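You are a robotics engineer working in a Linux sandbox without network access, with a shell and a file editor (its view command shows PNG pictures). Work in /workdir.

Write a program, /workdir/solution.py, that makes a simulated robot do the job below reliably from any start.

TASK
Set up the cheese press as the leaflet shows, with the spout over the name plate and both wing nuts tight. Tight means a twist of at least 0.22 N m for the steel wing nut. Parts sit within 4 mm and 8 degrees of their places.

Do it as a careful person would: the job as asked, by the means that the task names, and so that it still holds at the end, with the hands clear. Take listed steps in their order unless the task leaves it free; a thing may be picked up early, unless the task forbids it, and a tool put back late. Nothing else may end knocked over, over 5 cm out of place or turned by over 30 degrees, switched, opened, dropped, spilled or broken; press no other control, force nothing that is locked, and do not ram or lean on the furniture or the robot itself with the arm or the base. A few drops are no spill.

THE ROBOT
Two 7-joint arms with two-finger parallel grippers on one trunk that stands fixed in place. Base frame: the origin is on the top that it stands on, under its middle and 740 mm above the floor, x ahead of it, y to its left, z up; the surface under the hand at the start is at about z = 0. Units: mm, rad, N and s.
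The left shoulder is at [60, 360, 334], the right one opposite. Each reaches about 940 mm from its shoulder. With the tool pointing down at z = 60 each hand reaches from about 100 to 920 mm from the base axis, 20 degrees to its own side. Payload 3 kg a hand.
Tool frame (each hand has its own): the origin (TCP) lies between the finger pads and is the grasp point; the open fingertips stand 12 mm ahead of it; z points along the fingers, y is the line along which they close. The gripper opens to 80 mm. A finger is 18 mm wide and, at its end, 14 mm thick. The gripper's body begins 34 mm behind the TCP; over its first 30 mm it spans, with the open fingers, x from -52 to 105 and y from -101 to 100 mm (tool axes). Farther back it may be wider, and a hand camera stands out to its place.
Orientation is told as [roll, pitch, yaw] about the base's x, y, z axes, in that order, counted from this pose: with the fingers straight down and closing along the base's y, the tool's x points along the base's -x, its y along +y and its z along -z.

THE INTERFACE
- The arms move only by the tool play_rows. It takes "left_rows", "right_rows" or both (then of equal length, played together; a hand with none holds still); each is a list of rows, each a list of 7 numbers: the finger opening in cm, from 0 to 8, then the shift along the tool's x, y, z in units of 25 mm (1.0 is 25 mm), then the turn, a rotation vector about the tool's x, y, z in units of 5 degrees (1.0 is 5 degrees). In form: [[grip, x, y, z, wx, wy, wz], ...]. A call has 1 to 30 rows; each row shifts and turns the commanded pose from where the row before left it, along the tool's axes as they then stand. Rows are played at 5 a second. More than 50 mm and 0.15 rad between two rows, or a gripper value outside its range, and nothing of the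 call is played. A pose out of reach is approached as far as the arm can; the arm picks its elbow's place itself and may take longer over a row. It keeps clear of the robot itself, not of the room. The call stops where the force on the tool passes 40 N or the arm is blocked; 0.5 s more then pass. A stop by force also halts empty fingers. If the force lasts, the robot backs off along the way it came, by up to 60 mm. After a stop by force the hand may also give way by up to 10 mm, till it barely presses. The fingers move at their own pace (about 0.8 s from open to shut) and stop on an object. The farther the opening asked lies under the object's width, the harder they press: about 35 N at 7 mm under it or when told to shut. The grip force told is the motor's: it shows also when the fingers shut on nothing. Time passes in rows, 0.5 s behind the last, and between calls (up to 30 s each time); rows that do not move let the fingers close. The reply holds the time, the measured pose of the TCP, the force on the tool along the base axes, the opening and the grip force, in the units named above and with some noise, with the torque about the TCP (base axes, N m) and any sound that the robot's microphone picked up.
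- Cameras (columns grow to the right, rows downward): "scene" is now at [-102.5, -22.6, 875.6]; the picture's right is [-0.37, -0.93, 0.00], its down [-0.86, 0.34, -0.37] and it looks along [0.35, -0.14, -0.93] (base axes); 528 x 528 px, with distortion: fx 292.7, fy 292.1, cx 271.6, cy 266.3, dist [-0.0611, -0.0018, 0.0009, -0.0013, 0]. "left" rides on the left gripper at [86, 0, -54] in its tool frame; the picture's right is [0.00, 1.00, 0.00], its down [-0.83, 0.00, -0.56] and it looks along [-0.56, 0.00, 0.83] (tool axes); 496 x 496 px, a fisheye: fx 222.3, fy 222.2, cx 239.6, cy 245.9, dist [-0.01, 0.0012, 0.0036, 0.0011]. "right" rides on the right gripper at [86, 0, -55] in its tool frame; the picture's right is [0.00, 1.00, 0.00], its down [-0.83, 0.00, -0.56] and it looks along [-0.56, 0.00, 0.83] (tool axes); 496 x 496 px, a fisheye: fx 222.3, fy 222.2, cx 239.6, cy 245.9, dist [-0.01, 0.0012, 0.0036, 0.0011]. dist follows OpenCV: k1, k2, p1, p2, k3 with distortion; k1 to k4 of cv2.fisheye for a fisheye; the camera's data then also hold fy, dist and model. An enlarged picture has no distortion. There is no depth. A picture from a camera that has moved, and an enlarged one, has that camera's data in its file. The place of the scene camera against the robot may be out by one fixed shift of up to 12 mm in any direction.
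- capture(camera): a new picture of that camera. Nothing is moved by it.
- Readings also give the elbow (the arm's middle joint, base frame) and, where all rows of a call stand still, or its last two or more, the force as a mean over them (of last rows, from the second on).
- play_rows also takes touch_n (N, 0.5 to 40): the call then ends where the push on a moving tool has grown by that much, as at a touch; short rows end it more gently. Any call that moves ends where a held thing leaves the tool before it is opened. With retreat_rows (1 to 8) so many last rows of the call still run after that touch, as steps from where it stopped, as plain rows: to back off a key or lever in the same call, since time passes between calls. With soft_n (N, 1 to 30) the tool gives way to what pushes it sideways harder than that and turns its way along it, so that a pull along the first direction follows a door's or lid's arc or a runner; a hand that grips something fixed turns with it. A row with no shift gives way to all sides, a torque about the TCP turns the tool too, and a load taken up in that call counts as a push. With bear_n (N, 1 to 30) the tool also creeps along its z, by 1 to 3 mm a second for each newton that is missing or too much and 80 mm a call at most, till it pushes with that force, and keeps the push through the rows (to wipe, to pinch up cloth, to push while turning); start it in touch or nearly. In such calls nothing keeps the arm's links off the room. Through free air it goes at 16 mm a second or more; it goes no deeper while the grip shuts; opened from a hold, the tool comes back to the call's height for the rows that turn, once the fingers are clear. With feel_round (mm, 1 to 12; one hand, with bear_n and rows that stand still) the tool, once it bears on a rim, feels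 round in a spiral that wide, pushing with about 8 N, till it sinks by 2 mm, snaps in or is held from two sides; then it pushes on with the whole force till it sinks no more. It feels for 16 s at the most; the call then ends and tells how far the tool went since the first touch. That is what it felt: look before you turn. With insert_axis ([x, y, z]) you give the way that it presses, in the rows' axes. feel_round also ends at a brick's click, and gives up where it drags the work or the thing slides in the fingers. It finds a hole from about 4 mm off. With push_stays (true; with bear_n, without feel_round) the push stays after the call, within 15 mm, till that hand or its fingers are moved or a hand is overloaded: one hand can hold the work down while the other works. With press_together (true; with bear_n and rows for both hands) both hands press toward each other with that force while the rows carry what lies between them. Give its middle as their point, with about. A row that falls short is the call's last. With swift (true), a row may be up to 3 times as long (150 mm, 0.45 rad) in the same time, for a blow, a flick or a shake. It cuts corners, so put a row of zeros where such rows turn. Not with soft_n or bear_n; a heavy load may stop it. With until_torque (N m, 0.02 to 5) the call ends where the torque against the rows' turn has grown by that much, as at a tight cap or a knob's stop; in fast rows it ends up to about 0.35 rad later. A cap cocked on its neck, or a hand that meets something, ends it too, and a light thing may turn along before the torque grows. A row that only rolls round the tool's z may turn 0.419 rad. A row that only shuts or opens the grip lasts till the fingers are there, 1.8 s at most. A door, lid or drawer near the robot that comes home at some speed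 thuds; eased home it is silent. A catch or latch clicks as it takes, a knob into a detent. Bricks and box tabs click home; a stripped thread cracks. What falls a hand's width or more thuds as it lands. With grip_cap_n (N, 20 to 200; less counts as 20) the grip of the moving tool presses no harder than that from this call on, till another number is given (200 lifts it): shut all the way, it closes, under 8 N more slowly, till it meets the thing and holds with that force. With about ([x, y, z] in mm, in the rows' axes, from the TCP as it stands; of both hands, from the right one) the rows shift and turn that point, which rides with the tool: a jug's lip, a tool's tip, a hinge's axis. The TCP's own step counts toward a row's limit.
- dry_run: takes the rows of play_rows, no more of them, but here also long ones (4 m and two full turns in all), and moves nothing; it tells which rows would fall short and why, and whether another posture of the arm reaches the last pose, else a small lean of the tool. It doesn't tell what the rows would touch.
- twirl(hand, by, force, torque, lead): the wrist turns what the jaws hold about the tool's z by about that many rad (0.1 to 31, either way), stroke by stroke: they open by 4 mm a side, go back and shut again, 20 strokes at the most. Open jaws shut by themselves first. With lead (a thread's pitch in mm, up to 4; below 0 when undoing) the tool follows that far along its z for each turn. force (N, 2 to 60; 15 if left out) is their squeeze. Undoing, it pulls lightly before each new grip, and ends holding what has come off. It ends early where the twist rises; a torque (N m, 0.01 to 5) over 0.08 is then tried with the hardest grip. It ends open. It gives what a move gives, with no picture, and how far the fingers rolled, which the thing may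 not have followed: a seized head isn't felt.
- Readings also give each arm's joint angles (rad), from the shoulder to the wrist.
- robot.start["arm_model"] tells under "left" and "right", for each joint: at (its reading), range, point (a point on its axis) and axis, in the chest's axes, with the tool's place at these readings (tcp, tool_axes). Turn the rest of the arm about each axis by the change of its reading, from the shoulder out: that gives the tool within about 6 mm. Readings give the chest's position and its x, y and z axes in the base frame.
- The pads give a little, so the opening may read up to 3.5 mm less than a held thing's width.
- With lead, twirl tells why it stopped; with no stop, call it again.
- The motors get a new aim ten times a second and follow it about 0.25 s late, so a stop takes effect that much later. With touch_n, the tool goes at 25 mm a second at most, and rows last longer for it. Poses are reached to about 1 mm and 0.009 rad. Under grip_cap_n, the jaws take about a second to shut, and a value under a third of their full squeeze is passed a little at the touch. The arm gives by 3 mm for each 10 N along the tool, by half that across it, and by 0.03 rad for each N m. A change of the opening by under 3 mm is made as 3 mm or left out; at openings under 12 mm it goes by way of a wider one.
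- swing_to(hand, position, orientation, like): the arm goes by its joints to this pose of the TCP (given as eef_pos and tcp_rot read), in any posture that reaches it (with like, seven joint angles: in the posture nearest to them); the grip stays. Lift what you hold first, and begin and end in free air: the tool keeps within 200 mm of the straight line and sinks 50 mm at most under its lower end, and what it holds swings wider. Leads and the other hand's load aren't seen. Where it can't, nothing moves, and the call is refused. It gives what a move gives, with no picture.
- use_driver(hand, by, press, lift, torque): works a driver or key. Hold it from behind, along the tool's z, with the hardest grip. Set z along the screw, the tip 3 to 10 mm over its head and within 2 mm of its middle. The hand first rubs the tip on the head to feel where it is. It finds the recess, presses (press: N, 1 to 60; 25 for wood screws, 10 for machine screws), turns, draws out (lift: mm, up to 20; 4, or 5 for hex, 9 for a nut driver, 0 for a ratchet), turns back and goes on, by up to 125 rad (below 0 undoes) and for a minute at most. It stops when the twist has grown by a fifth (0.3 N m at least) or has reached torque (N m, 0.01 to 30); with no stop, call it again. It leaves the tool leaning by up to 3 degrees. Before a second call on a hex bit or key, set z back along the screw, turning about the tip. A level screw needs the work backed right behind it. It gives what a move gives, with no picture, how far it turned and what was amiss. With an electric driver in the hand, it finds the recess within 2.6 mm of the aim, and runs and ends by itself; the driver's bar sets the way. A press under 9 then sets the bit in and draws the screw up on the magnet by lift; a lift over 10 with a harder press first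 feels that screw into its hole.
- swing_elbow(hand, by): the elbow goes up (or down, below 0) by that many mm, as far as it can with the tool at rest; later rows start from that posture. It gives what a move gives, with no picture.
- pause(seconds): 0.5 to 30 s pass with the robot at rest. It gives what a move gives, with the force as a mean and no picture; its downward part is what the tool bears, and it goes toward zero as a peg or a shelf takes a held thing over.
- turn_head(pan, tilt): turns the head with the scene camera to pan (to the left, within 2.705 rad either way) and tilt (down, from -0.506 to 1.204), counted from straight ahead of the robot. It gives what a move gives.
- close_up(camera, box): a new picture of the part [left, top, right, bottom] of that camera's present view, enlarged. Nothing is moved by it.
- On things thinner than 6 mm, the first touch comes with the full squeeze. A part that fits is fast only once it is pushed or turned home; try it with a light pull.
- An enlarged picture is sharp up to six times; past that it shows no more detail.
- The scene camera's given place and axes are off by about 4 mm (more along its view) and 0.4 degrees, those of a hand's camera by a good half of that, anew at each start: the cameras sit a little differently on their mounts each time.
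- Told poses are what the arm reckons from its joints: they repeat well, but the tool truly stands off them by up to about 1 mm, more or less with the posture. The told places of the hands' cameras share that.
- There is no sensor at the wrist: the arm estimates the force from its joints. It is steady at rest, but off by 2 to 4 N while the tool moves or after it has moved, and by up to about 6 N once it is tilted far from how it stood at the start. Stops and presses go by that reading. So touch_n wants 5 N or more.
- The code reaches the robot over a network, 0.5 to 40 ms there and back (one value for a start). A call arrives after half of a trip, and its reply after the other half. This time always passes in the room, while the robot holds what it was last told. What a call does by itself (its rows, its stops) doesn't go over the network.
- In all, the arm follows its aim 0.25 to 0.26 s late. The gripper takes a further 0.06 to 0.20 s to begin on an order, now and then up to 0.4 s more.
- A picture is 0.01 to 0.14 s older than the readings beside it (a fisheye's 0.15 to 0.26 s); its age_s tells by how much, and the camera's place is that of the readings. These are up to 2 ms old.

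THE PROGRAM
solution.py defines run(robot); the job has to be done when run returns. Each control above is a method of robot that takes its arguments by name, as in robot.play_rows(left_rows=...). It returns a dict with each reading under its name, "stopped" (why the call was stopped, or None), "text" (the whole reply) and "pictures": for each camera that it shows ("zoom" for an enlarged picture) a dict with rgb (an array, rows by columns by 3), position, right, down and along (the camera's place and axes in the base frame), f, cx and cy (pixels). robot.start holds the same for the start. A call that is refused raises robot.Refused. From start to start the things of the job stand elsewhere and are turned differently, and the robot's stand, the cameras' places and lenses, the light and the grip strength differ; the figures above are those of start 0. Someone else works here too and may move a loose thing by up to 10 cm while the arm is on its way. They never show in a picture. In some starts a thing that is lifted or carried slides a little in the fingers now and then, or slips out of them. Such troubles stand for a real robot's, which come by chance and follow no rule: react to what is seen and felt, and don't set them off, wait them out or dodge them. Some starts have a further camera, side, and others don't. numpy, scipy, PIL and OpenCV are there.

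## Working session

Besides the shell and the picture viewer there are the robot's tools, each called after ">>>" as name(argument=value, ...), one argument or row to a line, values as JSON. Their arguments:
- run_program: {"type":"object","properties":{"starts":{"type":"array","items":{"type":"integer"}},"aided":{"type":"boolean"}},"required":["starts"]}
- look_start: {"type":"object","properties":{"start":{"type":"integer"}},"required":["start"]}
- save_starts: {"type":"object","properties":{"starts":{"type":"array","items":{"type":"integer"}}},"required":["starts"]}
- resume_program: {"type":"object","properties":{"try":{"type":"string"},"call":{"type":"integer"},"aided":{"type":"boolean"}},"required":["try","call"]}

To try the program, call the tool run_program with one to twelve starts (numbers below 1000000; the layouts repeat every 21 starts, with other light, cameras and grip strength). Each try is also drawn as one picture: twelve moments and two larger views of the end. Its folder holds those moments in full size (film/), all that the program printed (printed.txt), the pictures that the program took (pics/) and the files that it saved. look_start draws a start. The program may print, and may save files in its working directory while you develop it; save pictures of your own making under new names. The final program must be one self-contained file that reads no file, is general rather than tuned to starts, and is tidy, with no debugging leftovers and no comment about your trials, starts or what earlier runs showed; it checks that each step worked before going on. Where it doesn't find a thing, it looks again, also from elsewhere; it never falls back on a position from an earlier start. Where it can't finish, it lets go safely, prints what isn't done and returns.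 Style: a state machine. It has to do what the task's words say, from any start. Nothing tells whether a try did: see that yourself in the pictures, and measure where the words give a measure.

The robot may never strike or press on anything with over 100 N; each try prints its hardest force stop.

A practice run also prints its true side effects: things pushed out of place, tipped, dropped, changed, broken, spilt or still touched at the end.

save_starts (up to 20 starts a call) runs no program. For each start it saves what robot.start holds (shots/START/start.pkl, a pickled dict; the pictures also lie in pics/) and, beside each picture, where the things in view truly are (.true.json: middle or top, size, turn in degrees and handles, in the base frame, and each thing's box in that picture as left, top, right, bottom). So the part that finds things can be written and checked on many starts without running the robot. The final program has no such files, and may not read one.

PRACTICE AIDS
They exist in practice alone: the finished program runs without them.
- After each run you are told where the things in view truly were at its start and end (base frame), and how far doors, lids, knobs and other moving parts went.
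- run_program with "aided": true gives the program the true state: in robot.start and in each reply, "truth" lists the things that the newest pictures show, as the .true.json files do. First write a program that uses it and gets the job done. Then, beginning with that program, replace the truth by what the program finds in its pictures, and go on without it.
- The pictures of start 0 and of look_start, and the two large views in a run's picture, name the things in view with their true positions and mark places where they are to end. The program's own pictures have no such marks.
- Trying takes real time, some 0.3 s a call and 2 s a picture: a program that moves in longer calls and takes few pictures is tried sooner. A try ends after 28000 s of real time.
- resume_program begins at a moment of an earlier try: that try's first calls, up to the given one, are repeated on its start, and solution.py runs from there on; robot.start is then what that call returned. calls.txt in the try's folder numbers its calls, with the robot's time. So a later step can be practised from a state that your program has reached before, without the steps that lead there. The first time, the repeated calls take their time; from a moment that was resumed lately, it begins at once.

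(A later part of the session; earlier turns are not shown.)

```bash
cd /workdir && for d in runs/042_start*; do echo "== $d"; grep -E '=forced|=grip|!!|STATE|=plan' $d/log.txt | cut -c1-220 | head -70; done 2>/dev/null | head -300
```

```text
== runs/042_start11
STATE start call 0 t0 placed 0 setbacks 0
STATE survey call 14 t14 placed 0 setbacks 0
STATE choose call 32 t20 placed 0 setbacks 0
!! no forced plan
=plan curd hoop left cost 0.9 (0.0 0.3) press grasp [ 0. 44. 70.] lean 0.00 [ 1.19  0.81 -0.    1.29  0.    1.04  0.93] [ 1.22 -0.31 -0.    2.43 -0.    1.03  1.55]
STATE approach call 32 t20 placed 0 setbacks 0
STATE grasp call 44 t44 placed 0 setbacks 0
STATE carry call 51 t52 placed 0 setbacks 0
=grip curd hoop [0.84, 0.85, 0.48, 0.43, 0.64, 0.26, 0.47, 0.43, 0.36] [ 0.8 43.3 70.8] at [ 350.5 -289.6  126.9] err [-0.5  0.4 -0.1] yaw 167/21.0 tilt 0/0
!! SEAT reached
STATE carry call 54 t56 placed 0 setbacks 0
=grip curd hoop [0.8, 0.48, 0.43, 0.53, 0.28, 0.45, 0.4, 0.33] [ 0.4 43.2 70.8] at [198.6 -11.4 292.4] err [-0.4  0.6 -0.6] yaw -162/52.0 tilt 0/0
STATE lay_down call 58 t60 placed 0 setbacks 0
=grip curd hoop [0.84, 0.6, 0.47, 0.57, 0.24, 0.55, 0.45, 0.36] [ 0.6 43.2 70.6] at [470.  209.7 127.9] err [-1.  -0.3 -0.1] yaw -136/80.0 tilt 0/0
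STATE survey call 65 t68 placed 0 setbacks 0
STATE choose call 84 t76 placed 0 setbacks 0
=plan curd hoop left cost 0.8 (0.0 0.3) press grasp [ 0. 44. 70.] lean 0.00 [ 0.39  0.08 -0.    2.47 -0.    0.58  1.17] [ 1.22 -0.31  0.    2.42  0.    1.03  1.55]
STATE approach call 84 t76 placed 0 setbacks 0
STATE grasp call 94 t94 placed 0 setbacks 0
STATE carry call 103 t104 placed 0 setbacks 0
=grip curd hoop [0.88, 0.84, 0.48, 0.47, 0.57, 0.5, 0.56, 0.48, 0.37] [ 0.7 43.2 71.1] at [470.7 209.2 127. ] err [-1.3  0.2 -0. ] yaw -136/81.0 tilt 0/0
!! SEAT reached
STATE carry call 107 t108 placed 0 setbacks 0
=grip curd hoop [0.8, 0.46, 0.44, 0.58, 0.27, 0.5, 0.41, 0.36] [ 0.3 43.3 71.1] at [197.9 -12.1 292.2] err [-0.1  0.9 -0.8] yaw -162/55.0 tilt 0/0
STATE lay_down call 111 t112 placed 0 setbacks 0
=grip curd hoop [0.85, 0.64, 0.46, 0.67, 0.5, 0.56, 0.47, 0.35] [ 0.7 43.  71.3] at [470.2 209.8 127.4] err [-0.8 -0.2 -0.6] yaw -136/83.0 tilt 0/0
STATE survey call 119 t121 placed 0 setbacks 0
STATE choose call 138 t129 placed 0 setbacks 0
!! no forced plan
=plan curd hoop left cost 0.8 (0.0 0.3) press grasp [ 0. 44. 70.] lean 0.00 [0.39 0.08 0.   2.47 0.   0.58 1.17] [ 1.22 -0.31 -0.    2.42 -0.    1.03  1.55]
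STATE approach call 138 t129 placed 0 setbacks 0
STATE grasp call 148 t147 placed 0 setbacks 0
STATE carry call 156 t156 placed 0 setbacks 0
=grip curd hoop [0.89, 0.85, 0.49, 0.47, 0.82, 0.49, 0.56, 0.47, 0.36] [ 0.8 42.9 71.2] at [470.8 209.2 126.7] err [-0.2  0.2 -0.3] yaw -135/83.0 tilt 1/1
!! SEAT reached
STATE carry call 160 t161 placed 0 setbacks 0
=grip curd hoop [0.81, 0.43, 0.44, 0.54, 0.26, 0.51, 0.42, 0.36] [ 0.3 43.1 71. ] at [198.4 -12.4 292.4] err [0.4 0.6 0.4] yaw -162/57.0 tilt 0/0
STATE lay_down call 164 t166 placed 0 setbacks 0
=grip curd hoop [0.85, 0.57, 0.45, 0.75, 0.49, 0.57, 0.47, 0.38] [ 0.8 42.9 71.3] at [470.  209.6 126.9] err [-1.  -0.4 -0.1] yaw -136/84.0 tilt 0/0
STATE survey call 173 t176 placed 0 setbacks 0
STATE choose call 192 t184 placed 0 setbacks 0
=plan curd hoop left cost 0.8 (0.0 0.3) press grasp [ 0. 44. 70.] lean 0.00 [ 0.39  0.08  0.    2.47 -0.    0.58  1.17] [ 1.22 -0.31  0.    2.42  0.    1.03  1.55]
STATE approach call 192 t184 placed 0 setbacks 0
STATE grasp call 202 t201 placed 0 setbacks 0
STATE carry call 211 t211 placed 0 setbacks 0
=grip curd hoop [0.88, 0.85, 0.48, 0.48, 0.56, 0.48, 0.56, 0.45, 0.38] [ 0.6 43.4 70.8] at [470.3 209.3 127.3] err [-0.7  0.3  0.3] yaw -134/85.0 tilt 0/1
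!! SEAT reached
STATE carry call 215 t215 placed 0 setbacks 0
=grip curd hoop [0.82, 0.46, 0.43, 0.54, 0.29, 0.52, 0.4, 0.36] [ 0.3 43.3 71.3] at [197.8 -12.6 291.9] err [-0.2  0.4 -0.1] yaw -162/57.0 tilt 0/0
STATE lay_down call 219 t220 placed 0 setbacks 0
=grip curd hoop [0.86, 0.64, 0.47, 0.57, 0.47, 0.44, 0.47, 0.35] [ 0.6 43.2 71. ] at [470.1 209.7 128.2] err [-0.9 -0.3  0.2] yaw -136/84.0 tilt 0/0
STATE survey call 226 t228 placed 0 setbacks 0
STATE choose call 244 t235 placed 0 setbacks 0
=forced grasp cost 4.4 closing axis [-0.97 -0.    0.26]
=plan wing nut left cost 12.3 (3.8 3.3) RELAY grasp [-0.  7. 16.] lean 2.10 [1.06 0.42 0.09 2.17 0.96 0.61 1.03] [ 0.08  0.25  0.63  2.53 -0.07  0.35  0.98]
STATE approach call 244 t235 placed 0 setbacks 0
STATE grasp call 255 t254 placed 0 setbacks 0
STATE carry call 265 t264 placed 0 setbacks 0
=grip wing nut [0.81, 0.81, 0.78, 0.8, 0.79, 0.16, 0.76, 0.8, 0.75, 0.42, 0.63, 0.68, 0.62] [-16.3  -4.5  -2.1] at [ 255.8 -171.8   98.7] err [ 0.8  1.2 -0.3] yaw -65/-64.0 tilt 90/90
STATE lay_down call 273 t272 placed 0 setbacks 0
=grip wing nut [0.82, 0.81, 0.83, 0.81, 0.2, 0.82, 0.82, 0.78, 0.46, 0.76, 0.71, 0.63] [-16.3  -4.5  -2.1] at [408.   30.2 104.2] err [-0.   1.2  0.2] yaw -90/-89.0 tilt 119/119
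STATE survey call 281 t280 placed 0 setbacks 0
STATE choose call 301 t290 placed 0 setbacks 0
=forced grasp cost 6.5 closing axis [-0.97  0.12  0.23]
=plan wing nut left cost 16.6 (3.9 5.6) RELAY grasp [ 0.  9. 11.] lean 1.54 [ 0.42  0.25  0.34  2.41 -0.38  0.59  1.27] [ 1.14  0.58 -0.02  1.85 -0.2   0.73  0.72]
STATE approach call 301 t290 placed 0 setbacks 0
STATE choose call 307 t303 placed 0 setbacks 0
=forced grasp cost 5.2 closing axis [-0.97  0.12  0.23]
=plan wing nut left cost 10.3 (1.0 3.6) RELAY grasp [ 0.  8. 12.] lean 2.36 [ 1.06  0.3  -0.35  2.34  0.52  0.76  0.58] [1.06 0.68 0.01 1.64 0.17 1.09 0.44]
STATE approach call 307 t303 placed 0 setbacks 0
== runs/042_start18
STATE start call 0 t0 placed 0 setbacks 0
STATE survey call 13 t14 placed 0 setbacks 0
STATE choose call 30 t20 placed 0 setbacks 0
!! no forced plan
=plan curd hoop left cost 0.8 (0.0 0.3) press grasp [ 0. 44. 70.] lean 0.00 [ 1.09  0.9  -0.    1.13  0.    1.11  0.83] [ 1.2  -0.04  0.    2.14  0.    1.05  0.81]
STATE approach call 30 t20 placed 0 setbacks 0
STATE grasp call 41 t42 placed 0 setbacks 0
STATE carry call 50 t52 placed 0 setbacks 0
=grip curd hoop [0.91, 0.9, 0.46, 0.46, 0.67, 0.31, 0.63, 0.44, 0.43] [  0.3 -44.1  70.8] at [ 398.6 -362.6  127.4] err [-0.4 -0.6  0.4] yaw -13/-120.0 tilt 0/0
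!! SEAT reached
STATE carry call 53 t55 placed 0 setbacks 0
=grip curd hoop [0.83, 0.5, 0.59, 0.66, 0.32, 0.64, 0.47, 0.42] [  0.7 -44.2  71.2] at [ 232.9 -177.   291.8] err [-0.1  0.  -0.2] yaw 0/-108.0 tilt 0/0
STATE lay_down call 57 t60 placed 0 setbacks 0
=grip curd hoop [0.87, 0.48, 0.51, 0.66, 0.35, 0.62, 0.45, 0.39] [  0.7 -44.2  71.2] at [469.5 -30.4 127.8] err [-0.5 -0.4 -0.2] yaw -0/-108.0 tilt 0/0
STATE survey call 64 t69 placed 0 setbacks 0
STATE choose call 82 t77 placed 0 setbacks 0
=plan curd hoop left cost 0.7 (0.0 0.3) press grasp [ 0. 44. 70.] lean 0.00 [ 0.68  0.28  0.    2.19 -0.    0.67  0.16] [ 1.2  -0.03 -0.    2.13 -0.    1.05  0.8 ]
STATE approach call 82 t77 placed 0 setbacks 0
STATE grasp call 93 t97 placed 0 setbacks 0
STATE carry call 103 t107 placed 0 setbacks 0
=grip curd hoop [0.9, 0.86, 0.48, 0.52, 0.66, 0.31, 0.62, 0.43, 0.38] [  1.  -44.2  71.1] at [470.8 -28.4 127.4] err [-0.2 -0.4  0.4] yaw -33/-108.0 tilt 0/0
!! SEAT reached
STATE carry call 107 t111 placed 0 setbacks 0
=grip curd hoop [0.83, 0.46, 0.56, 0.63, 0.3, 0.65, 0.45, 0.42] [  0.8 -44.2  71.3] at [ 235.8 -179.6  292.5] err [-0.2 -0.6 -0.5] yaw -22/-99.0 tilt 0/0
STATE lay_down call 111 t116 placed 0 setbacks 0
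=grip curd hoop [0.87, 0.48, 0.47, 0.66, 0.33, 0.62, 0.44, 0.39] [  0.7 -44.2  71.3] at [470.3 -29.8 127.6] err [-0.7 -0.8  0.6] yaw 1/-76.0 tilt 0/1
STATE survey call 118 t125 placed 0 setbacks 0
STATE choose call 136 t132 placed 0 setbacks 0
!! no forced plan
=plan curd hoop left cost 0.7 (0.0 0.3) press grasp [ 0. 44. 70.] lean 0.00 [ 0.68  0.27  0.    2.2  -0.    0.67  0.16] [ 1.2  -0.03  0.    2.13 -0.    1.05  0.8 ]
STATE approach call 136 t132 placed 0 setbacks 0
STATE grasp call 147 t152 placed 0 setbacks 0
STATE carry call 156 t162 placed 0 setbacks 0
=grip curd hoop [0.92, 0.87, 0.5, 0.5, 0.68, 0.34, 0.64, 0.45, 0.39] [  0.2 -44.   70.5] at [470.  -28.4 127.7] err [-0.  -0.4 -0.3] yaw -29/-77.0 tilt 0/0
!! SEAT reached
STATE carry call 160 t166 placed 0 setbacks 0
=grip curd hoop [0.83, 0.51, 0.59, 0.65, 0.34, 0.63, 0.45, 0.44] [  0.3 -44.1  70.6] at [ 235.3 -178.7  292.4] err [-0.7  0.3 -0.6] yaw -22/-71.0 tilt 0/0
STATE lay_down call 164 t171 placed 0 setbacks 0
=grip curd hoop [0.89, 0.55, 0.44, 0.88, 0.46, 0.62, 0.51, 0.44] [  0.1 -44.2  73. ] at [470.  -30.  124.8] err [-0.  -1.  -0.2] yaw 1/-56.0 tilt 0/0
STATE survey call 172 t180 placed 0 setbacks 0
STATE choose call 191 t189 placed 0 setbacks 0
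=plan curd hoop left cost 0.7 (0.0 0.3) press grasp [ 0. 44. 70.] lean 0.00 [ 0.68  0.28 -0.    2.19  0.    0.67  0.16] [ 1.2  -0.03  0.    2.13 -0.    1.05  0.8 ]
STATE approach call 191 t189 placed 0 setbacks 0
STATE grasp call 202 t208 placed 0 setbacks 0
STATE carry call 212 t218 placed 0 setbacks 0
=grip curd hoop [0.9, 0.87, 0.49, 0.55, 0.67, 0.32, 0.65, 0.48, 0.41] [  0.2 -44.2  70.7] at [471.1 -29.5 127.4] err [ 0.1 -0.5 -0.6] yaw -30/-58.0 tilt 0/0
!! SEAT reached
STATE carry call 216 t223 placed 0 setbacks 0
=grip curd hoop [0.84, 0.55, 0.59, 0.66, 0.33, 0.65, 0.46, 0.46] [  0.2 -44.2  70.7] at [ 235.8 -178.8  292.8] err [-0.2  0.2 -0.2] yaw -23/-51.0 tilt 0/0
STATE lay_down call 220 t228 placed 0 setbacks 0
=grip curd hoop [0.88, 0.51, 0.5, 0.67, 0.33, 0.63, 0.46, 0.38] [ -0.2 -44.5  71.5] at [470.8 -30.6 126.7] err [-0.2 -0.6 -0.3] yaw 1/-31.0 tilt 0/0
STATE survey call 229 t238 placed 0 setbacks 0
STATE choose call 247 t245 placed 0 setbacks 0
=forced grasp cost 2.9 closing axis [-0. -0.  1.]
=plan wing nut right cost 9.6 (0.2 5.5) RELAY grasp [0. 6. 9.] lean 1.57 [-0.53  0.11  0.05  2.64  0.74  0.43  1.08] [ 1.07  0.5  -0.01  1.96 -0.17  0.96 -0.39]
STATE approach call 247 t245 placed 0 setbacks 0
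STATE grasp call 258 t265 placed 0 setbacks 0
STATE carry call 268 t279 placed 0 setbacks 0
=grip wing nut [0.82, 0.77, 0.79, 0.82, 0.47, 0.31, 0.73, 0.66, 0.72, 0.52, 0.56, 0.46, 0.44] [-3.  -8.6  5.2] at [ 431.3 -552.    98.3] err [-2.7 -1.   0.3] yaw 53/53.0 tilt 90/90
STATE lay_down call 274 t286 placed 0 setbacks 0
=grip wing nut [0.71, 0.37, 0.45, 0.39, 0.25, 0.67, 0.51, 0.7, 0.45, 0.51, 0.52, 0.38] [-3.3 -7.6  5.6] at [348.7 120.4 100.7] err [0.7 2.4 0.7] yaw -91/-90.0 tilt 90/90
STATE survey call 282 t295 placed 0 setbacks 0
STATE choose call 301 t304 placed 0 setbacks 0
=forced grasp cost 5.9 closing axis [-0.71  0.   -0.71]
=plan wing nut left cost 14.9 (2.2 6.1) RELAY grasp [-0.  6. 13.] lean 1.78 [ 0.71  0.1  -0.    2.6  -0.06  0.74 -0.08] [ 1.05  1.07 -0.41  1.02  0.15  1.32 -0.82]
STATE approach call 301 t304 placed 0 setbacks 0
STATE grasp call 312 t324 placed 0 setbacks 0
STATE carry call 321 t333 placed 0 setbacks 0
=grip wing nut [0.5, 0.54, 0.4, 0.52, 0.41, 0.35, 0.42, 0.47, 0.53, 0.32, 0.51, 0.48, 0.46] [-14.2   1.3   1.9] at [349.1 118.7  98.3] err [3.1 5.7 0.3] yaw -134/-77.0 tilt 90/94
!! carry: there is no way to put the wing nut down
== runs/042_start20
STATE start call 0 t0 placed 0 setbacks 0
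STATE survey call 13 t12 placed 0 setbacks 0
STATE choose call 30 t17 placed 0 setbacks 0
!! no forced plan
=plan curd hoop right cost 0.7 (0.0 0.3) press grasp [ 0. 44. 70.] lean 0.00 [ 0.84  0.06 -0.    2.5   0.    0.58  0.05] [ 1.15  0.28 -0.    1.72  0.    1.15  0.06]
STATE approach call 30 t17 placed 0 setbacks 0
STATE grasp call 40 t38 placed 0 setbacks 0
STATE carry call 50 t48 placed 0 setbacks 0
=grip curd hoop [0.8, 0.78, 0.46, 0.52, 0.58, 0.38, 0.62, 0.39, 0.38] [ -0.  -44.1  70.6] at [405.3 -43.7 127.4] err [ 0.3  0.3 -0.6] yaw 46/-93.0 tilt 0/0
!! SEAT reached
STATE carry call 54 t52 placed 0 setbacks 0
=grip curd hoop [0.73, 0.42, 0.55, 0.52, 0.26, 0.54, 0.37, 0.4] [ -0.4 -44.   69.8] at [359.1 202.2 292.9] err [ 0.1  0.2 -0.1] yaw 63/-77.0 tilt 0/0
STATE lay_down call 58 t56 placed 0 setbacks 0
=grip curd hoop [0.78, 0.48, 0.55, 0.59, 0.32, 0.62, 0.37, 0.37] [ -0.1 -44.2  70.2] at [410.2 -30.7 127.5] err [ 0.2  0.3 -0.5] yaw 46/-94.0 tilt 0/0
STATE survey call 69 t68 placed 0 setbacks 0
STATE choose call 88 t76 placed 0 setbacks 0
=plan curd hoop right cost 0.7 (0.0 0.3) press grasp [ 0. 44. 70.] lean 0.00 [ 0.85  0.1  -0.    2.46 -0.    0.59  0.06] [ 1.15  0.28 -0.    1.71  0.    1.15  0.06]
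STATE approach call 88 t76 placed 0 setbacks 0
STATE grasp call 98 t95 placed 0 setbacks 0
STATE carry call 108 t104 placed 0 setbacks 0
=grip curd hoop [0.78, 0.79, 0.5, 0.48, 0.56, 0.3, 0.47, 0.39, 0.33] [ -0.3 -44.   70.2] at [409.3 -28.6 128.1] err [0.3 0.4 0.1] yaw 43/-98.0 tilt 0/0
!! SEAT reached
STATE carry call 112 t108 placed 0 setbacks 0
=grip curd hoop [0.75, 0.43, 0.52, 0.55, 0.27, 0.47, 0.4, 0.34] [ -0.3 -44.   70.2] at [359.6 202.7 292.6] err [ 0.6 -0.3 -0.4] yaw 63/-78.0 tilt 0/0
STATE lay_down call 116 t113 placed 0 setbacks 0
=grip curd hoop [0.55, 0.52, 0.3, 0.79, 0.8, 0.46, 0.38, 0.36] [  0.1 -43.4  76.1] at [409.5 -30.3 121.7] err [ 0.5 -0.3 -0.3] yaw 45/-99.0 tilt 1/0
STATE survey call 125 t122 placed 0 setbacks 0
STATE choose call 144 t130 placed 0 setbacks 0
!! no forced plan
=plan curd hoop right cost 0.7 (0.0 0.3) press grasp [ 0. 44. 70.] lean 0.00 [ 0.85  0.09 -0.    2.47 -0.    0.59  0.07] [ 1.15  0.28 -0.    1.71  0.    1.15  0.07]
STATE approach call 144 t130 placed 0 setbacks 0
STATE grasp call 154 t148 placed 0 setbacks 0
STATE carry call 162 t156 placed 0 setbacks 0
=grip curd hoop [0.77, 0.81, 0.5, 0.48, 0.58, 0.51, 0.54, 0.4, 0.32] [  0.2 -43.9  70.9] at [409.6 -28.7 127.1] err [-0.4  0.3  0.1] yaw 42/-99.0 tilt 0/0
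!! SEAT reached
STATE carry call 166 t160 placed 0 setbacks 0
=grip curd hoop [0.75, 0.44, 0.54, 0.56, 0.29, 0.53, 0.41, 0.36] [  0.2 -43.9  70.9] at [359.2 203.1 292.5] err [ 0.2  0.1 -0.5] yaw 62/-79.0 tilt 0/0
STATE lay_down call 170 t164 placed 0 setbacks 0
=grip curd hoop [0.81, 0.51, 0.5, 0.59, 0.31, 0.5, 0.39, 0.37] [  0.2 -43.9  70.9] at [409.4 -30.  127.1] err [0.4 0.  0.1] yaw 45/-96.0 tilt 0/0
STATE survey call 179 t173 placed 0 setbacks 0
STATE choose call 198 t181 placed 0 setbacks 0
=plan curd hoop right cost 0.7 (0.0 0.3) press grasp [ 0. 44. 70.] lean 0.00 [ 0.85  0.08 -0.    2.47  0.    0.58  0.06] [ 1.15  0.28  0.    1.72 -0.    1.15  0.07]
STATE approach call 198 t181 placed 0 setbacks 0
STATE grasp call 208 t198 placed 0 setbacks 0
STATE carry call 218 t207 placed 0 setbacks 0
=grip curd hoop [0.77, 0.79, 0.54, 0.49, 0.58, 0.51, 0.61, 0.39, 0.34] [  0.6 -44.   71.1] at [406.1 -32.3 126.9] err [ 0.1 -0.3 -0.1] yaw 46/-102.0 tilt 0/0
!! SEAT reached
STATE carry call 222 t212 placed 0 setbacks 0
=grip curd hoop [0.72, 0.44, 0.51, 0.55, 0.28, 0.61, 0.4, 0.36] [ -0.1 -43.7  71.3] at [359.2 203.4 292.2] err [0.2 0.4 0.2] yaw 62/-86.0 tilt 0/0
STATE lay_down call 226 t216 placed 0 setbacks 0
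=grip curd hoop [0.79, 0.5, 0.49, 0.59, 0.4, 0.57, 0.39, 0.35] [  0.4 -43.8  71. ] at [410.  -30.2 127.5] err [-0.  -0.2  0.5] yaw 46/-103.0 tilt 0/0
STATE survey call 233 t224 placed 0 setbacks 0
STATE choose call 252 t233 placed 0 setbacks 0
=forced grasp cost 3.9 closing axis [ 0.97 -0.    0.26]
=plan wing nut left cost 9.5 (0.0 4.7) RELAY grasp [-0.  6. 16.] lean 1.86 [ 1.12  0.97  0.    1.13  0.24  1.25 -2.37] [1.   0.84 0.01 1.37 0.26 0.99 0.62]
STATE approach call 252 t233 placed 0 setbacks 0
STATE grasp call 263 t254 placed 0 setbacks 0
STATE carry call 271 t263 placed 0 setbacks 0
=grip wing nut [0.82, 0.77, 0.38, 0.5, 0.36, 0.32, 0.7, 0.73, 0.44, 0.37, 0.38, 0.49, 0.41] [17.2 -3.9  1. ] at [ 347.3 -309.4   98.4] err [ 1.3  0.6 -0.6] yaw -92/-89.0 tilt 90/90
STATE lay_down call 277 t271 placed 0 setbacks 0
=grip wing nut [0.76, 0.31, 0.36, 0.28, 0.27, 0.73, 0.71, 0.75, 0.35, 0.36, 0.45, 0.32] [17.2 -3.9  1. ] at [ 412.  -269.8  105. ] err [-1.   0.2  0. ] yaw 90/92.0 tilt 119/119
STATE survey call 287 t281 placed 0 setbacks 0
STATE choose call 308 t293 placed 0 setbacks 0
=forced grasp cost 5.2 closing axis [1. 0. 0.]
=plan wing nut right cost 10.8 (0.5 4.6) RELAY grasp [-0. 10. 12.] lean 1.52 [ 0.27 -0.03 -0.02  2.82  0.03  0.39  0.25] [1.21 0.34 0.01 2.23 0.25 1.1  0.27]
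STATE approach call 308 t293 placed 0 setbacks 0
STATE level call 313 t305 placed 0 setbacks 0
STATE choose call 330 t322 placed 0 setbacks 1
=forced grasp cost 4.7 closing axis [ 1. -0. -0.]
=plan wing nut left cost 10.5 (0.2 4.6) RELAY grasp [ 0.  9. 12.] lean 2.37 [ 1.11  0.75 -0.03  1.61 -0.38  0.65  1.28] [ 0.03  0.35  0.06  2.27  0.53  0.57 -1.95]
== runs/042_start3
STATE start call 0 t0 placed 0 setbacks 0
STATE survey call 12 t11 placed 0 setbacks 0
STATE choose call 29 t17 placed 0 setbacks 0
!! no forced plan
=plan curd hoop right cost 0.7 (0.0 0.3) press grasp [ 0. 44. 70.] lean 0.00 [0.84 0.04 0.   2.53 0.   0.57 0.06] [ 1.14  0.26  0.    1.74 -0.    1.14  0.02]
STATE approach call 29 t17 placed 0 setbacks 0
STATE grasp call 39 t36 placed 0 setbacks 0
STATE carry call 49 t45 placed 0 setbacks 0
=grip curd hoop [0.84, 0.76, 0.59, 0.51, 0.57, 0.52, 0.59, 0.4, 0.41] [ -0.6 -44.3  70.9] at [397.4 -49.3 126.8] err [ 1.4 -0.3  0.8] yaw 37/-147.0 tilt 0/0
!! SEAT reached
STATE carry call 53 t50 placed 0 setbacks 0
=grip curd hoop [0.79, 0.45, 0.48, 0.55, 0.31, 0.6, 0.37, 0.4] [ -0.6 -44.3  70.9] at [365.9 195.2 291.9] err [0.9 0.2 0.9] yaw 64/-120.0 tilt 0/0
STATE lay_down call 57 t54 placed 0 setbacks 0
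=grip curd hoop [0.85, 0.43, 0.48, 0.65, 0.54, 0.62, 0.47, 0.4] [  0.  -44.   71.5] at [379.8 -30.3 126.6] err [ 0.8 -0.3 -0.4] yaw 46/-139.0 tilt 0/0
STATE survey call 64 t62 placed 0 setbacks 0
STATE choose call 83 t70 placed 0 setbacks 0
=plan curd hoop right cost 0.7 (0.0 0.3) press grasp [ 0. 44. 70.] lean 0.00 [0.9  0.05 0.   2.52 0.   0.57 0.11] [ 1.14  0.26 -0.    1.74  0.    1.14  0.02]
STATE approach call 83 t70 placed 0 setbacks 0
!! approach: the curd hoop is not where it was seen
STATE recover call 93 t87 placed 0 setbacks 1
STATE survey call 95 t92 placed 0 setbacks 1
STATE choose call 114 t100 placed 0 setbacks 1
=plan curd hoop right cost 1.0 (0.1 0.3) press grasp [ 0. 44. 70.] lean 0.00 [ 1.06 -0.12 -0.15  2.74 -0.04  0.53  0.68] [ 1.14  0.26  0.    1.74 -0.    1.14  0.02]
STATE approach call 114 t100 placed 0 setbacks 1
STATE grasp call 124 t117 placed 0 setbacks 1
STATE carry call 131 t125 placed 0 setbacks 1
=grip curd hoop [0.88, 0.87, 0.49, 0.49, 0.89, 0.3, 0.61, 0.45, 0.42] [  0.1 -44.1  70.2] at [313.4 -89.7 127.8] err [ 0.4 -0.7 -0.2] yaw 16/-141.0 tilt 0/0
!! SEAT reached
STATE carry call 135 t130 placed 0 setbacks 1
=grip curd hoop [0.78, 0.53, 0.58, 0.6, 0.37, 0.63, 0.5, 0.43] [ -0.7 -44.   70.2] at [365.9 196.1 292.7] err [0.9 0.1 0.7] yaw 64/-93.0 tilt 0/0
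STATE lay_down call 139 t135 placed 0 setbacks 1
=grip curd hoop [0.8, 0.6, 0.5, 0.8, 0.43, 0.61, 0.39, 0.45] [ -0.7 -44.   70.2] at [380.4 -30.2 127.5] err [ 1.4 -0.2  0.5] yaw 45/-112.0 tilt 0/0
STATE survey call 148 t145 placed 0 setbacks 0
STATE choose call 166 t152 placed 0 setbacks 0
!! no forced plan
=plan curd hoop right cost 0.7 (0.0 0.3) press grasp [ 0. 44. 70.] lean 0.00 [ 0.9   0.05 -0.    2.52  0.    0.57  0.11] [ 1.14  0.26 -0.    1.74  0.    1.14  0.02]
STATE approach call 166 t152 placed 0 setbacks 0
STATE grasp call 176 t170 placed 0 setbacks 0
STATE carry call 185 t179 placed 0 setbacks 0
=grip curd hoop [0.85, 0.79, 0.48, 0.49, 0.58, 0.48, 0.62, 0.4, 0.45] [ -1.  -44.4  70.5] at [380.3 -29.1 127.4] err [ 1.3 -0.1  0.4] yaw 47/-110.0 tilt 0/0
!! SEAT reached
STATE carry call 189 t183 placed 0 setbacks 0
=grip curd hoop [0.86, 0.48, 0.49, 0.71, 0.34, 0.58, 0.44, 0.42] [ -0.7 -44.5  70.9] at [365.7 195.1 292.1] err [1.7 0.1 0.1] yaw 87/-71.0 tilt 0/0
STATE lay_down call 193 t187 placed 0 setbacks 0
=grip curd hoop [0.78, 0.63, 0.5, 0.77, 0.39, 0.61, 0.37, 0.44] [ -0.7 -44.5  70.9] at [380.6 -29.9 127.8] err [ 1.6  0.1 -0.2] yaw 45/-113.0 tilt 0/0
STATE survey call 200 t195 placed 0 setbacks 0
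STATE choose call 219 t203 placed 0 setbacks 0
=plan curd hoop right cost 0.7 (0.0 0.3) press grasp [ 0. 44. 70.] lean 0.00 [ 0.9   0.05  0.    2.52 -0.    0.57  0.12] [ 1.14  0.26  0.    1.74 -0.    1.14  0.02]
STATE approach call 219 t203 placed 0 setbacks 0
STATE grasp call 229 t221 placed 0 setbacks 0
STATE carry call 238 t229 placed 0 setbacks 0
=grip curd hoop [0.84, 0.81, 0.8, 0.49, 0.8, 0.51, 0.59, 0.39, 0.43] [ -0.1 -44.   70.9] at [379.3 -28.4 127.1] err [ 1.3 -0.4  0.1] yaw 42/-112.0 tilt 0/0
!! SEAT reached
STATE carry call 242 t234 placed 0 setbacks 0
=grip curd hoop [0.78, 0.45, 0.57, 0.55, 0.35, 0.61, 0.39, 0.41] [ -0.1 -44.   70.9] at [366.1 195.3 292.2] err [ 1.1  0.3 -0.8] yaw 64/-90.0 tilt 0/0
STATE lay_down call 246 t238 placed 0 setbacks 0
=grip curd hoop [0.83, 0.54, 0.56, 0.65, 0.3, 0.62, 0.41, 0.44] [ -0.1 -44.   70.9] at [380.5 -30.  127.7] err [ 0.5  0.  -0.3] yaw 45/-108.0 tilt 0/0
STATE survey call 255 t247 placed 0 setbacks 0
STATE choose call 274 t256 placed 0 setbacks 0
=forced grasp cost 3.9 closing axis [-0.26  0.   -0.97]
=plan wing nut left cost 13.3 (1.7 6.8) RELAY grasp [0. 6. 9.] lean 1.49 [ 0.63  0.8   0.74  1.87 -0.51  0.52 -0.6 ] [-0.44  0.49  0.39  2.05  0.09  0.81 -2.23]
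STATE approach call 274 t256 placed 0 setbacks 0
STATE grasp call 286 t274 placed 0 setbacks 0
STATE carry call 296 t284 placed 0 setbacks 0
=grip wing nut [0.67, 0.66, 0.43, 0.54, 0.35, 0.3, 0.6, 0.59, 0.54, 0.32, 0.52, 0.59, 0.53] [0.7 7.6 6. ] at [ 199.5 -293.2   98.3] err [2.5 0.8 0.3] yaw -142/-114.0 tilt 90/95
STATE lay_down call 303 t292 placed 0 setbacks 0
=grip wing nut [0.62, 0.55, 0.51, 0.5, 0.39, 0.55, 0.63, 0.56, 0.39, 0.42, 0.53, 0.57] [0.7 7.6 6. ] at [620.2 360.2 100.7] err [ 2.2  1.2 -0.3] yaw -135/-107.0 tilt 90/95
STATE survey call 312 t302 placed 0 setbacks 0
STATE choose call 332 t314 placed 0 setbacks 0
=forced grasp cost 2.0 closing axis [-0. -0.  1.]
== runs/042_start5
STATE start call 0 t0 placed 0 setbacks 0
STATE survey call 12 t12 placed 0 setbacks 0
STATE choose call 30 t18 placed 0 setbacks 0
!! no forced plan
=plan curd hoop right cost 1.0 (0.0 0.5) press grasp [ 0. 44. 70.] lean 0.00 [ 0.97  0.07 -0.    2.5   0.    0.58 -0.07] [ 1.18  0.42  0.    1.51 -0.    1.21 -0.29]
STATE approach call 30 t18 placed 0 setbacks 0
STATE grasp call 40 t39 placed 0 setbacks 0
STATE carry call 49 t48 placed 0 setbacks 0
=grip curd hoop [0.83, 0.86, 0.56, 0.53, 0.65, 0.31, 0.66, 0.38, 0.46] [ -0.  -44.1  71. ] at [365.2   9.6 127.3] err [ 0.2 -0.4  0.3] yaw 63/-84.0 tilt 1/0
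!! carry: the right arm was hindered: stopped (right hand): the held thing left the tool; the commanded pose is now the measured one
STATE recover call 52 t50 placed 0 setbacks 1
STATE survey call 55 t56 placed 0 setbacks 1
STATE choose call 73 t63 placed 0 setbacks 1
=plan curd hoop right cost 1.0 (0.0 0.5) press grasp [ 0. 44. 70.] lean 0.00 [ 0.97  0.23 -0.    2.26 -0.    0.65 -0.34] [ 1.18  0.42 -0.    1.51  0.    1.21 -0.29]
STATE approach call 73 t63 placed 0 setbacks 1
```

```bash
cd /workdir && cat src/g_kind.py
```

```text
# ---------------------------------------------------------------------------------------------
# The things of the job
# ---------------------------------------------------------------------------------------------
# Colours as tones against the table's, with their spread.
WOOD = ((0.58, -0.15, -0.09), (0.25, 0.06, 0.10))
METAL = ((0.40, -0.30, -0.46), (0.45, 0.08, 0.10))
WHITE = ((0.75, -0.29, -0.40), (0.45, 0.09, 0.16))
GREEN = ((0.00, -0.80, -0.36), (0.80, 0.25, 0.25))
REDWOOD = ((-0.14, 0.07, 0.00), (0.14, 0.04, 0.08))
BARE = ((0.00, 0.00, 0.00), (0.30, 0.07, 0.11))
ANY_BARE = ((-0.05, 0.00, 0.00), (0.25, 0.06, 0.08))

ON_SIDE = Pose(NONE, turn((1, 0, 0), np.pi / 2))
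HALF_TURN = flat(0, 0, 0, np.pi)


@dataclass
class Rest:
    """A way to lie on the table. The period is the turn after which it looks the same; 0 if it always does."""
    pose: Pose
    period: float


@dataclass(eq=False)
class Grasp:
    """The tool's pose in the thing's frame, and how much less liked it is than the best."""
    pose: Pose
    cost: float
    seats: bool = True


@dataclass(eq=False)
class Kind:
    """Spins are the poses under which it stays the same; width is the gap of the jaws on it.

    It may be tipped by tilt while it is carried, and counts as seen if a fit matches by least_match.
    """
    name: str
    shape: Shape
    colour: tuple
    rests: list
    spins: list = None
    grasps: list = None
    opening: float = 0.0
    width: tuple = None
    balls: np.ndarray = None
    tilt: float = 1.5
    least_match: float = SEEN

    @property
    def middle(self):
        return (self.shape.corners.min(0) + self.shape.corners.max(0)) / 2

    @property
    def is_round(self):
        return not self.rests[0].period

    @property
    def size(self):
        return float(np.linalg.norm(self.shape.corners - self.middle, axis=1).max())

    def load(self, grip, gap=None):
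        """The load of a hand that holds it, with the thing at the pose grip in the tool frame."""
        return Load(gap or self.width[1], np.column_stack([grip.apply(self.balls[:, :3]), self.balls[:, 3]]), self.tilt)


def resting(shape, rot, period):
    corners = shape.corners @ rot.T
    return Rest(Pose(-at_height((corners.min(0) + corners.max(0)) / 2, corners[:, 2].min()), rot), period)


def twice(shape):
    return shape + shape.at(HALF_TURN)


def yaws(count):
    return [flat(0, 0, 0, 2 * np.pi * k / count) for k in range(count)]


def end_for_end(height):
    return Pose(UP * height, TOOL_DOWN)


def balls(radius, *centres):
    return np.array([(*centre, radius) for centre in np.vstack(centres)])


def pinches(point, yaw, leans, by_tips=0, cost=0.0):
    """Grasps round the point. A low thing is taken by the tips' lower corner, as it lies (1) or as it stands (-1)."""
    grasps = []
    for lean in leans:
        rot, slant = tool_down(yaw, lean), np.sin(2 * lean)
        on_pad = np.array([4 * slant * by_tips, 0, 5 + 2 * abs(slant)]) if by_tips else NONE
        grasps.append(Grasp(Pose(point - rot @ on_pad, rot), cost + min(abs(lean), 0.8) * (3.0 if lean > 0 else 4.0)))
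    return grasps


def rim_pinches(degrees, side):
    """Grasps on the tray's rim. The side tells where the camera is, which has to see the spout to seat the tray."""
    return [grasp for angle in np.radians(degrees)
            for grasp in pinches(yawed(angle) @ (TRAY_R - 1, 0, 22), angle + side * np.pi / 2, LEANS[:5])]


def beam_pinches(xs, y, z, leans, easy_span):
    return [grasp for x in xs for grasp in pinches((x, y, z), 0, LEANS[:leans], cost=abs(x) / easy_span)]


def spare(grasps, rest=ORIGIN):
    """Grasps, given for the thing in that rest, that only serve to bring it out of a cramped place."""
    return [Grasp(rest.inverse() @ grasp.pose, grasp.cost + 1, False) for grasp in grasps]


def nut_pinches(rest):
    """Spare grasps from all sides on a wing nut in that rest. Set on askew, the jaws first turn it square."""
    return spare([grasp for yaw in np.radians(range(0, 360, 15)) for grasp in pinches(
        at_height(rest.apply(UP * (9 + (WING_GRIP - 9) * np.sin(yaw) ** 2)), 8), yaw, LEANS[:7], -1,
        1 + 3 * np.sin(2 * yaw) ** 2 + 1.5 * (rest is not NUT_ON_SIDE.pose))], rest)


def tip_pinches():
    """Grasps on the tips of a wing nut that rests on them; they seat it unless the hand would come from below."""
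    point = at_height(ON_WINGS.pose.apply(UP * WING_GRIP), 8)
    grasps = spare([grasp for yaw in (np.pi / 2, -np.pi / 2) for grasp in pinches(point, yaw, LEANS[:7], -1, 2.5)],
                   ON_WINGS.pose)
    return [Grasp(grasp.pose, grasp.cost, grasp.pose.R[2, 2] < 0.25) for grasp in grasps]


def leaflet_shape():
    to_card = Pose(NONE, np.array([[0, 0, 1], [1, 0, 0], [0, 1, 0]], float))
    return slab([(-96.5, 0), (96.5, 0), (66, 265)], -209, 209, 12).at(to_card)


ROD = drum(ROD_R, BOARD_TOP, ROD_TOP, 8, 1).at(flat(ROD_X, 0))
BOARD = box((-BOARD_HALF[0], BOARD_HALF[0]), (-BOARD_HALF[1], BOARD_HALF[1]), (0, BOARD_TOP), 6, 2.2)
WING_OUTLINE = [(7.3, 11.5), (8.3, 3), (15.2, 4.7), (20.8, 12.5), (20.8, 20.4), (15.7, 22.9), (11.4, 20.4)]
PAN = drum(TRAY_R, 0, TRAY_TOP, 5, 0.6, TRAY_R - 3.3, TRAY_FLOOR) + marks(ring(50, 9.5, 6))
SPOUT = drum(4.7, TRAY_R, SPOUT_END, 2).at(ON_SIDE.shifted(UP * 10.5))
TRAY_SHAPE = PAN + SPOUT
HOOP_SHAPE = drum(HOOP_R, 0, HOOP_TOP, 5, 0, HOOP_R - HOOP_WALL, CURD_TOP)
FOLLOWER_SHAPE = drum(DISC_R, 0, DISC_TOP, 4, 0.5) + drum(KNOB_R, DISC_TOP, KNOB_TOP, 3, 3)
PUSHER_BORE = marks(ring(KNOB_R + 1, 0, 2, -1, -1))
PUSHER_SHAPE = drum(PUSHER_R, 0, PUSHER_TOP, 2.5, 1) + PUSHER_BORE
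BEAM_HOLE = marks(ring(BEAM_HOLE_R, BEAM_TOP, 1.5, -1), ring(BEAM_HOLE_R, 0, 1.5, -1, -1))
BEAM_SHAPE = (box((-BEAM_HALF[0], BEAM_HALF[0]), (-BEAM_HALF[1], BEAM_HALF[1]), (0, BEAM_TOP), 4)
              + twice(BEAM_HOLE.at(flat(ROD_X, 0))))
SPRING_SHAPE = drum(SPRING_R, 0, SPRING_TOP, 1.5, 0, SPRING_BORE_R, -5) + marks(ring(SPRING_BORE_R, 0, 1.5, -1, -1))
NUT_SHAPE = drum(BOSS_R, 0, BOSS_TOP, 2, 1) + twice(slab(WING_OUTLINE, -1, 1, 2.1).at(ON_SIDE))
ROD_END = drum(ROD_R - 0.1, ROD_TOP - 17, ROD_TOP - 0.15, 1.2, 1)
ROD_END.edges = ROD_END.edges[ROD_END.edges[:, 8] >= 0]
NUT_ON_SIDE = resting(NUT_SHAPE, ON_SIDE.R, 2 * np.pi)
ON_WINGS = resting(NUT_SHAPE, turn((1, 0, 0), 0.5) @ ON_SIDE.R, 2 * np.pi)
LEANS = (0.0, 0.3, -0.3, 0.55, -0.55, 0.8, -0.8, 1.0, -1.0, 1.25, -1.25, 1.57, -1.57)

LEAFLET = Kind("leaflet", leaflet_shape(), WHITE, [Rest(ORIGIN, 2 * np.pi)])
BASE = Kind("base", BOARD + twice(ROD), WOOD, [Rest(ORIGIN, np.pi)])
TRAY = Kind("drip tray", TRAY_SHAPE, METAL, [Rest(ORIGIN, 2 * np.pi)], [ORIGIN],
            rim_pinches(range(-60, 136, 15), 1) + rim_pinches(range(45, 241, 15), -1)
            + spare(rim_pinches(range(150, 241, 15), 1) + rim_pinches(range(-60, 31, 15), -1)),
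            16, (1.5, 7), balls(18, circle(50, 10, 8), [(0, -80, 10)]), 0.35)
HOOP = Kind("curd hoop", HOOP_SHAPE, WHITE, [Rest(ORIGIN, 0), resting(HOOP_SHAPE, ON_SIDE.R, 2 * np.pi)], yaws(24),
            [grasp for yaw in (0, np.pi) for grasp in pinches((0, HOOP_R - 1.5, 70), yaw, LEANS[:9])],
            16, (1.5, 7), balls(19, circle(29, 15, 6), circle(29, 55, 6)), 0.35)
FOLLOWER = Kind("follower", FOLLOWER_SHAPE, WOOD, [Rest(ORIGIN, 0)], yaws(24),
                pinches((0, 0, 30), 0, LEANS[:5]) + spare(pinches((0, 0, 30), 0, LEANS[5:8])),
                45, (20, 26), balls(14, circle(30, 10, 6)), 0.9)
PUSHER = Kind("pusher", PUSHER_SHAPE, REDWOOD, [Rest(ORIGIN, 0), resting(PUSHER_SHAPE, ON_SIDE.R, 2 * np.pi)],
              yaws(24), pinches((0, 0, 41), 0, LEANS), 66, (37, 44), balls(25, [(0, 0, 18)]), 0.9)
BEAM = Kind("beam", BEAM_SHAPE, WOOD, [Rest(ORIGIN, np.pi), resting(BEAM_SHAPE, ON_SIDE.R, np.pi)],
            [spin @ face for spin in yaws(2) for face in (ORIGIN, end_for_end(BEAM_TOP))],
            beam_pinches((0, -45, 45), 0, 17, 5, 18) + spare(beam_pinches(range(-80, 81, 40), 0, 17, 7, 30))
            + spare(beam_pinches((0, -45, 45), -BEAM_TOP / 2, 12, 5, 18), ON_SIDE),
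            58, (19, 37), balls(19, [(x, 0, 11) for x in range(-96, 97, 24)]), 0.6, SURE)
SPRING = Kind("spring", SPRING_SHAPE, GREEN, [Rest(ORIGIN, 0), resting(SPRING_SHAPE, ON_SIDE.R, np.pi)],
              [spin @ end for spin in yaws(24) for end in (ORIGIN, end_for_end(SPRING_TOP))],
              pinches((0, 0, 23), 0, LEANS, 1), 34, (14, 20), balls(11, [(0, 0, 9)]))
NUT = Kind("wing nut", NUT_SHAPE, METAL,
           [NUT_ON_SIDE, *(resting(NUT_SHAPE, turn((0, 1, 0), roll) @ ON_SIDE.R, 2 * np.pi) for roll in (0.37, -0.37)),
            Rest(ORIGIN, np.pi), ON_WINGS], yaws(2),
           pinches((0, 0, WING_GRIP), np.pi / 2, LEANS, 1) + tip_pinches()
           + nut_pinches(NUT_ON_SIDE.pose) + nut_pinches(ON_WINGS.pose) + nut_pinches(ORIGIN),
           56, (11, 44), balls(10, [(0, 0, 7)]))


@dataclass(eq=False)
class Thing:
    kind: Kind
    pose: Pose
    match: float = 1.0
    on_press: bool = False

    @property
    def shape(self):
        return self.kind.shape.at(self.pose)

    @property
    def middle(self):
        return self.pose.apply(self.kind.middle)

    @property
    def lying(self):
        return abs(self.pose.R[2, 2]) < 0.9

    @property
    def toppled_hoop(self):
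        return self.kind is HOOP and self.lying

    @property
    def roll(self):
        """How far a lying wing nut has rolled onto one wing."""
        return np.arctan(self.pose.R[2, 0] / self.pose.R[2, 1]) if self.kind is NUT and self.lying else 0.0

    @property
    def level_pose(self):
        return self.pose @ flat(0, 0, 0, -self.roll)

    @property
    def solids(self):
        return [prism_round(hull, hull[:, 2].min(), hull[:, 2].max(), 2) for hull in self.shape.hulls]
```

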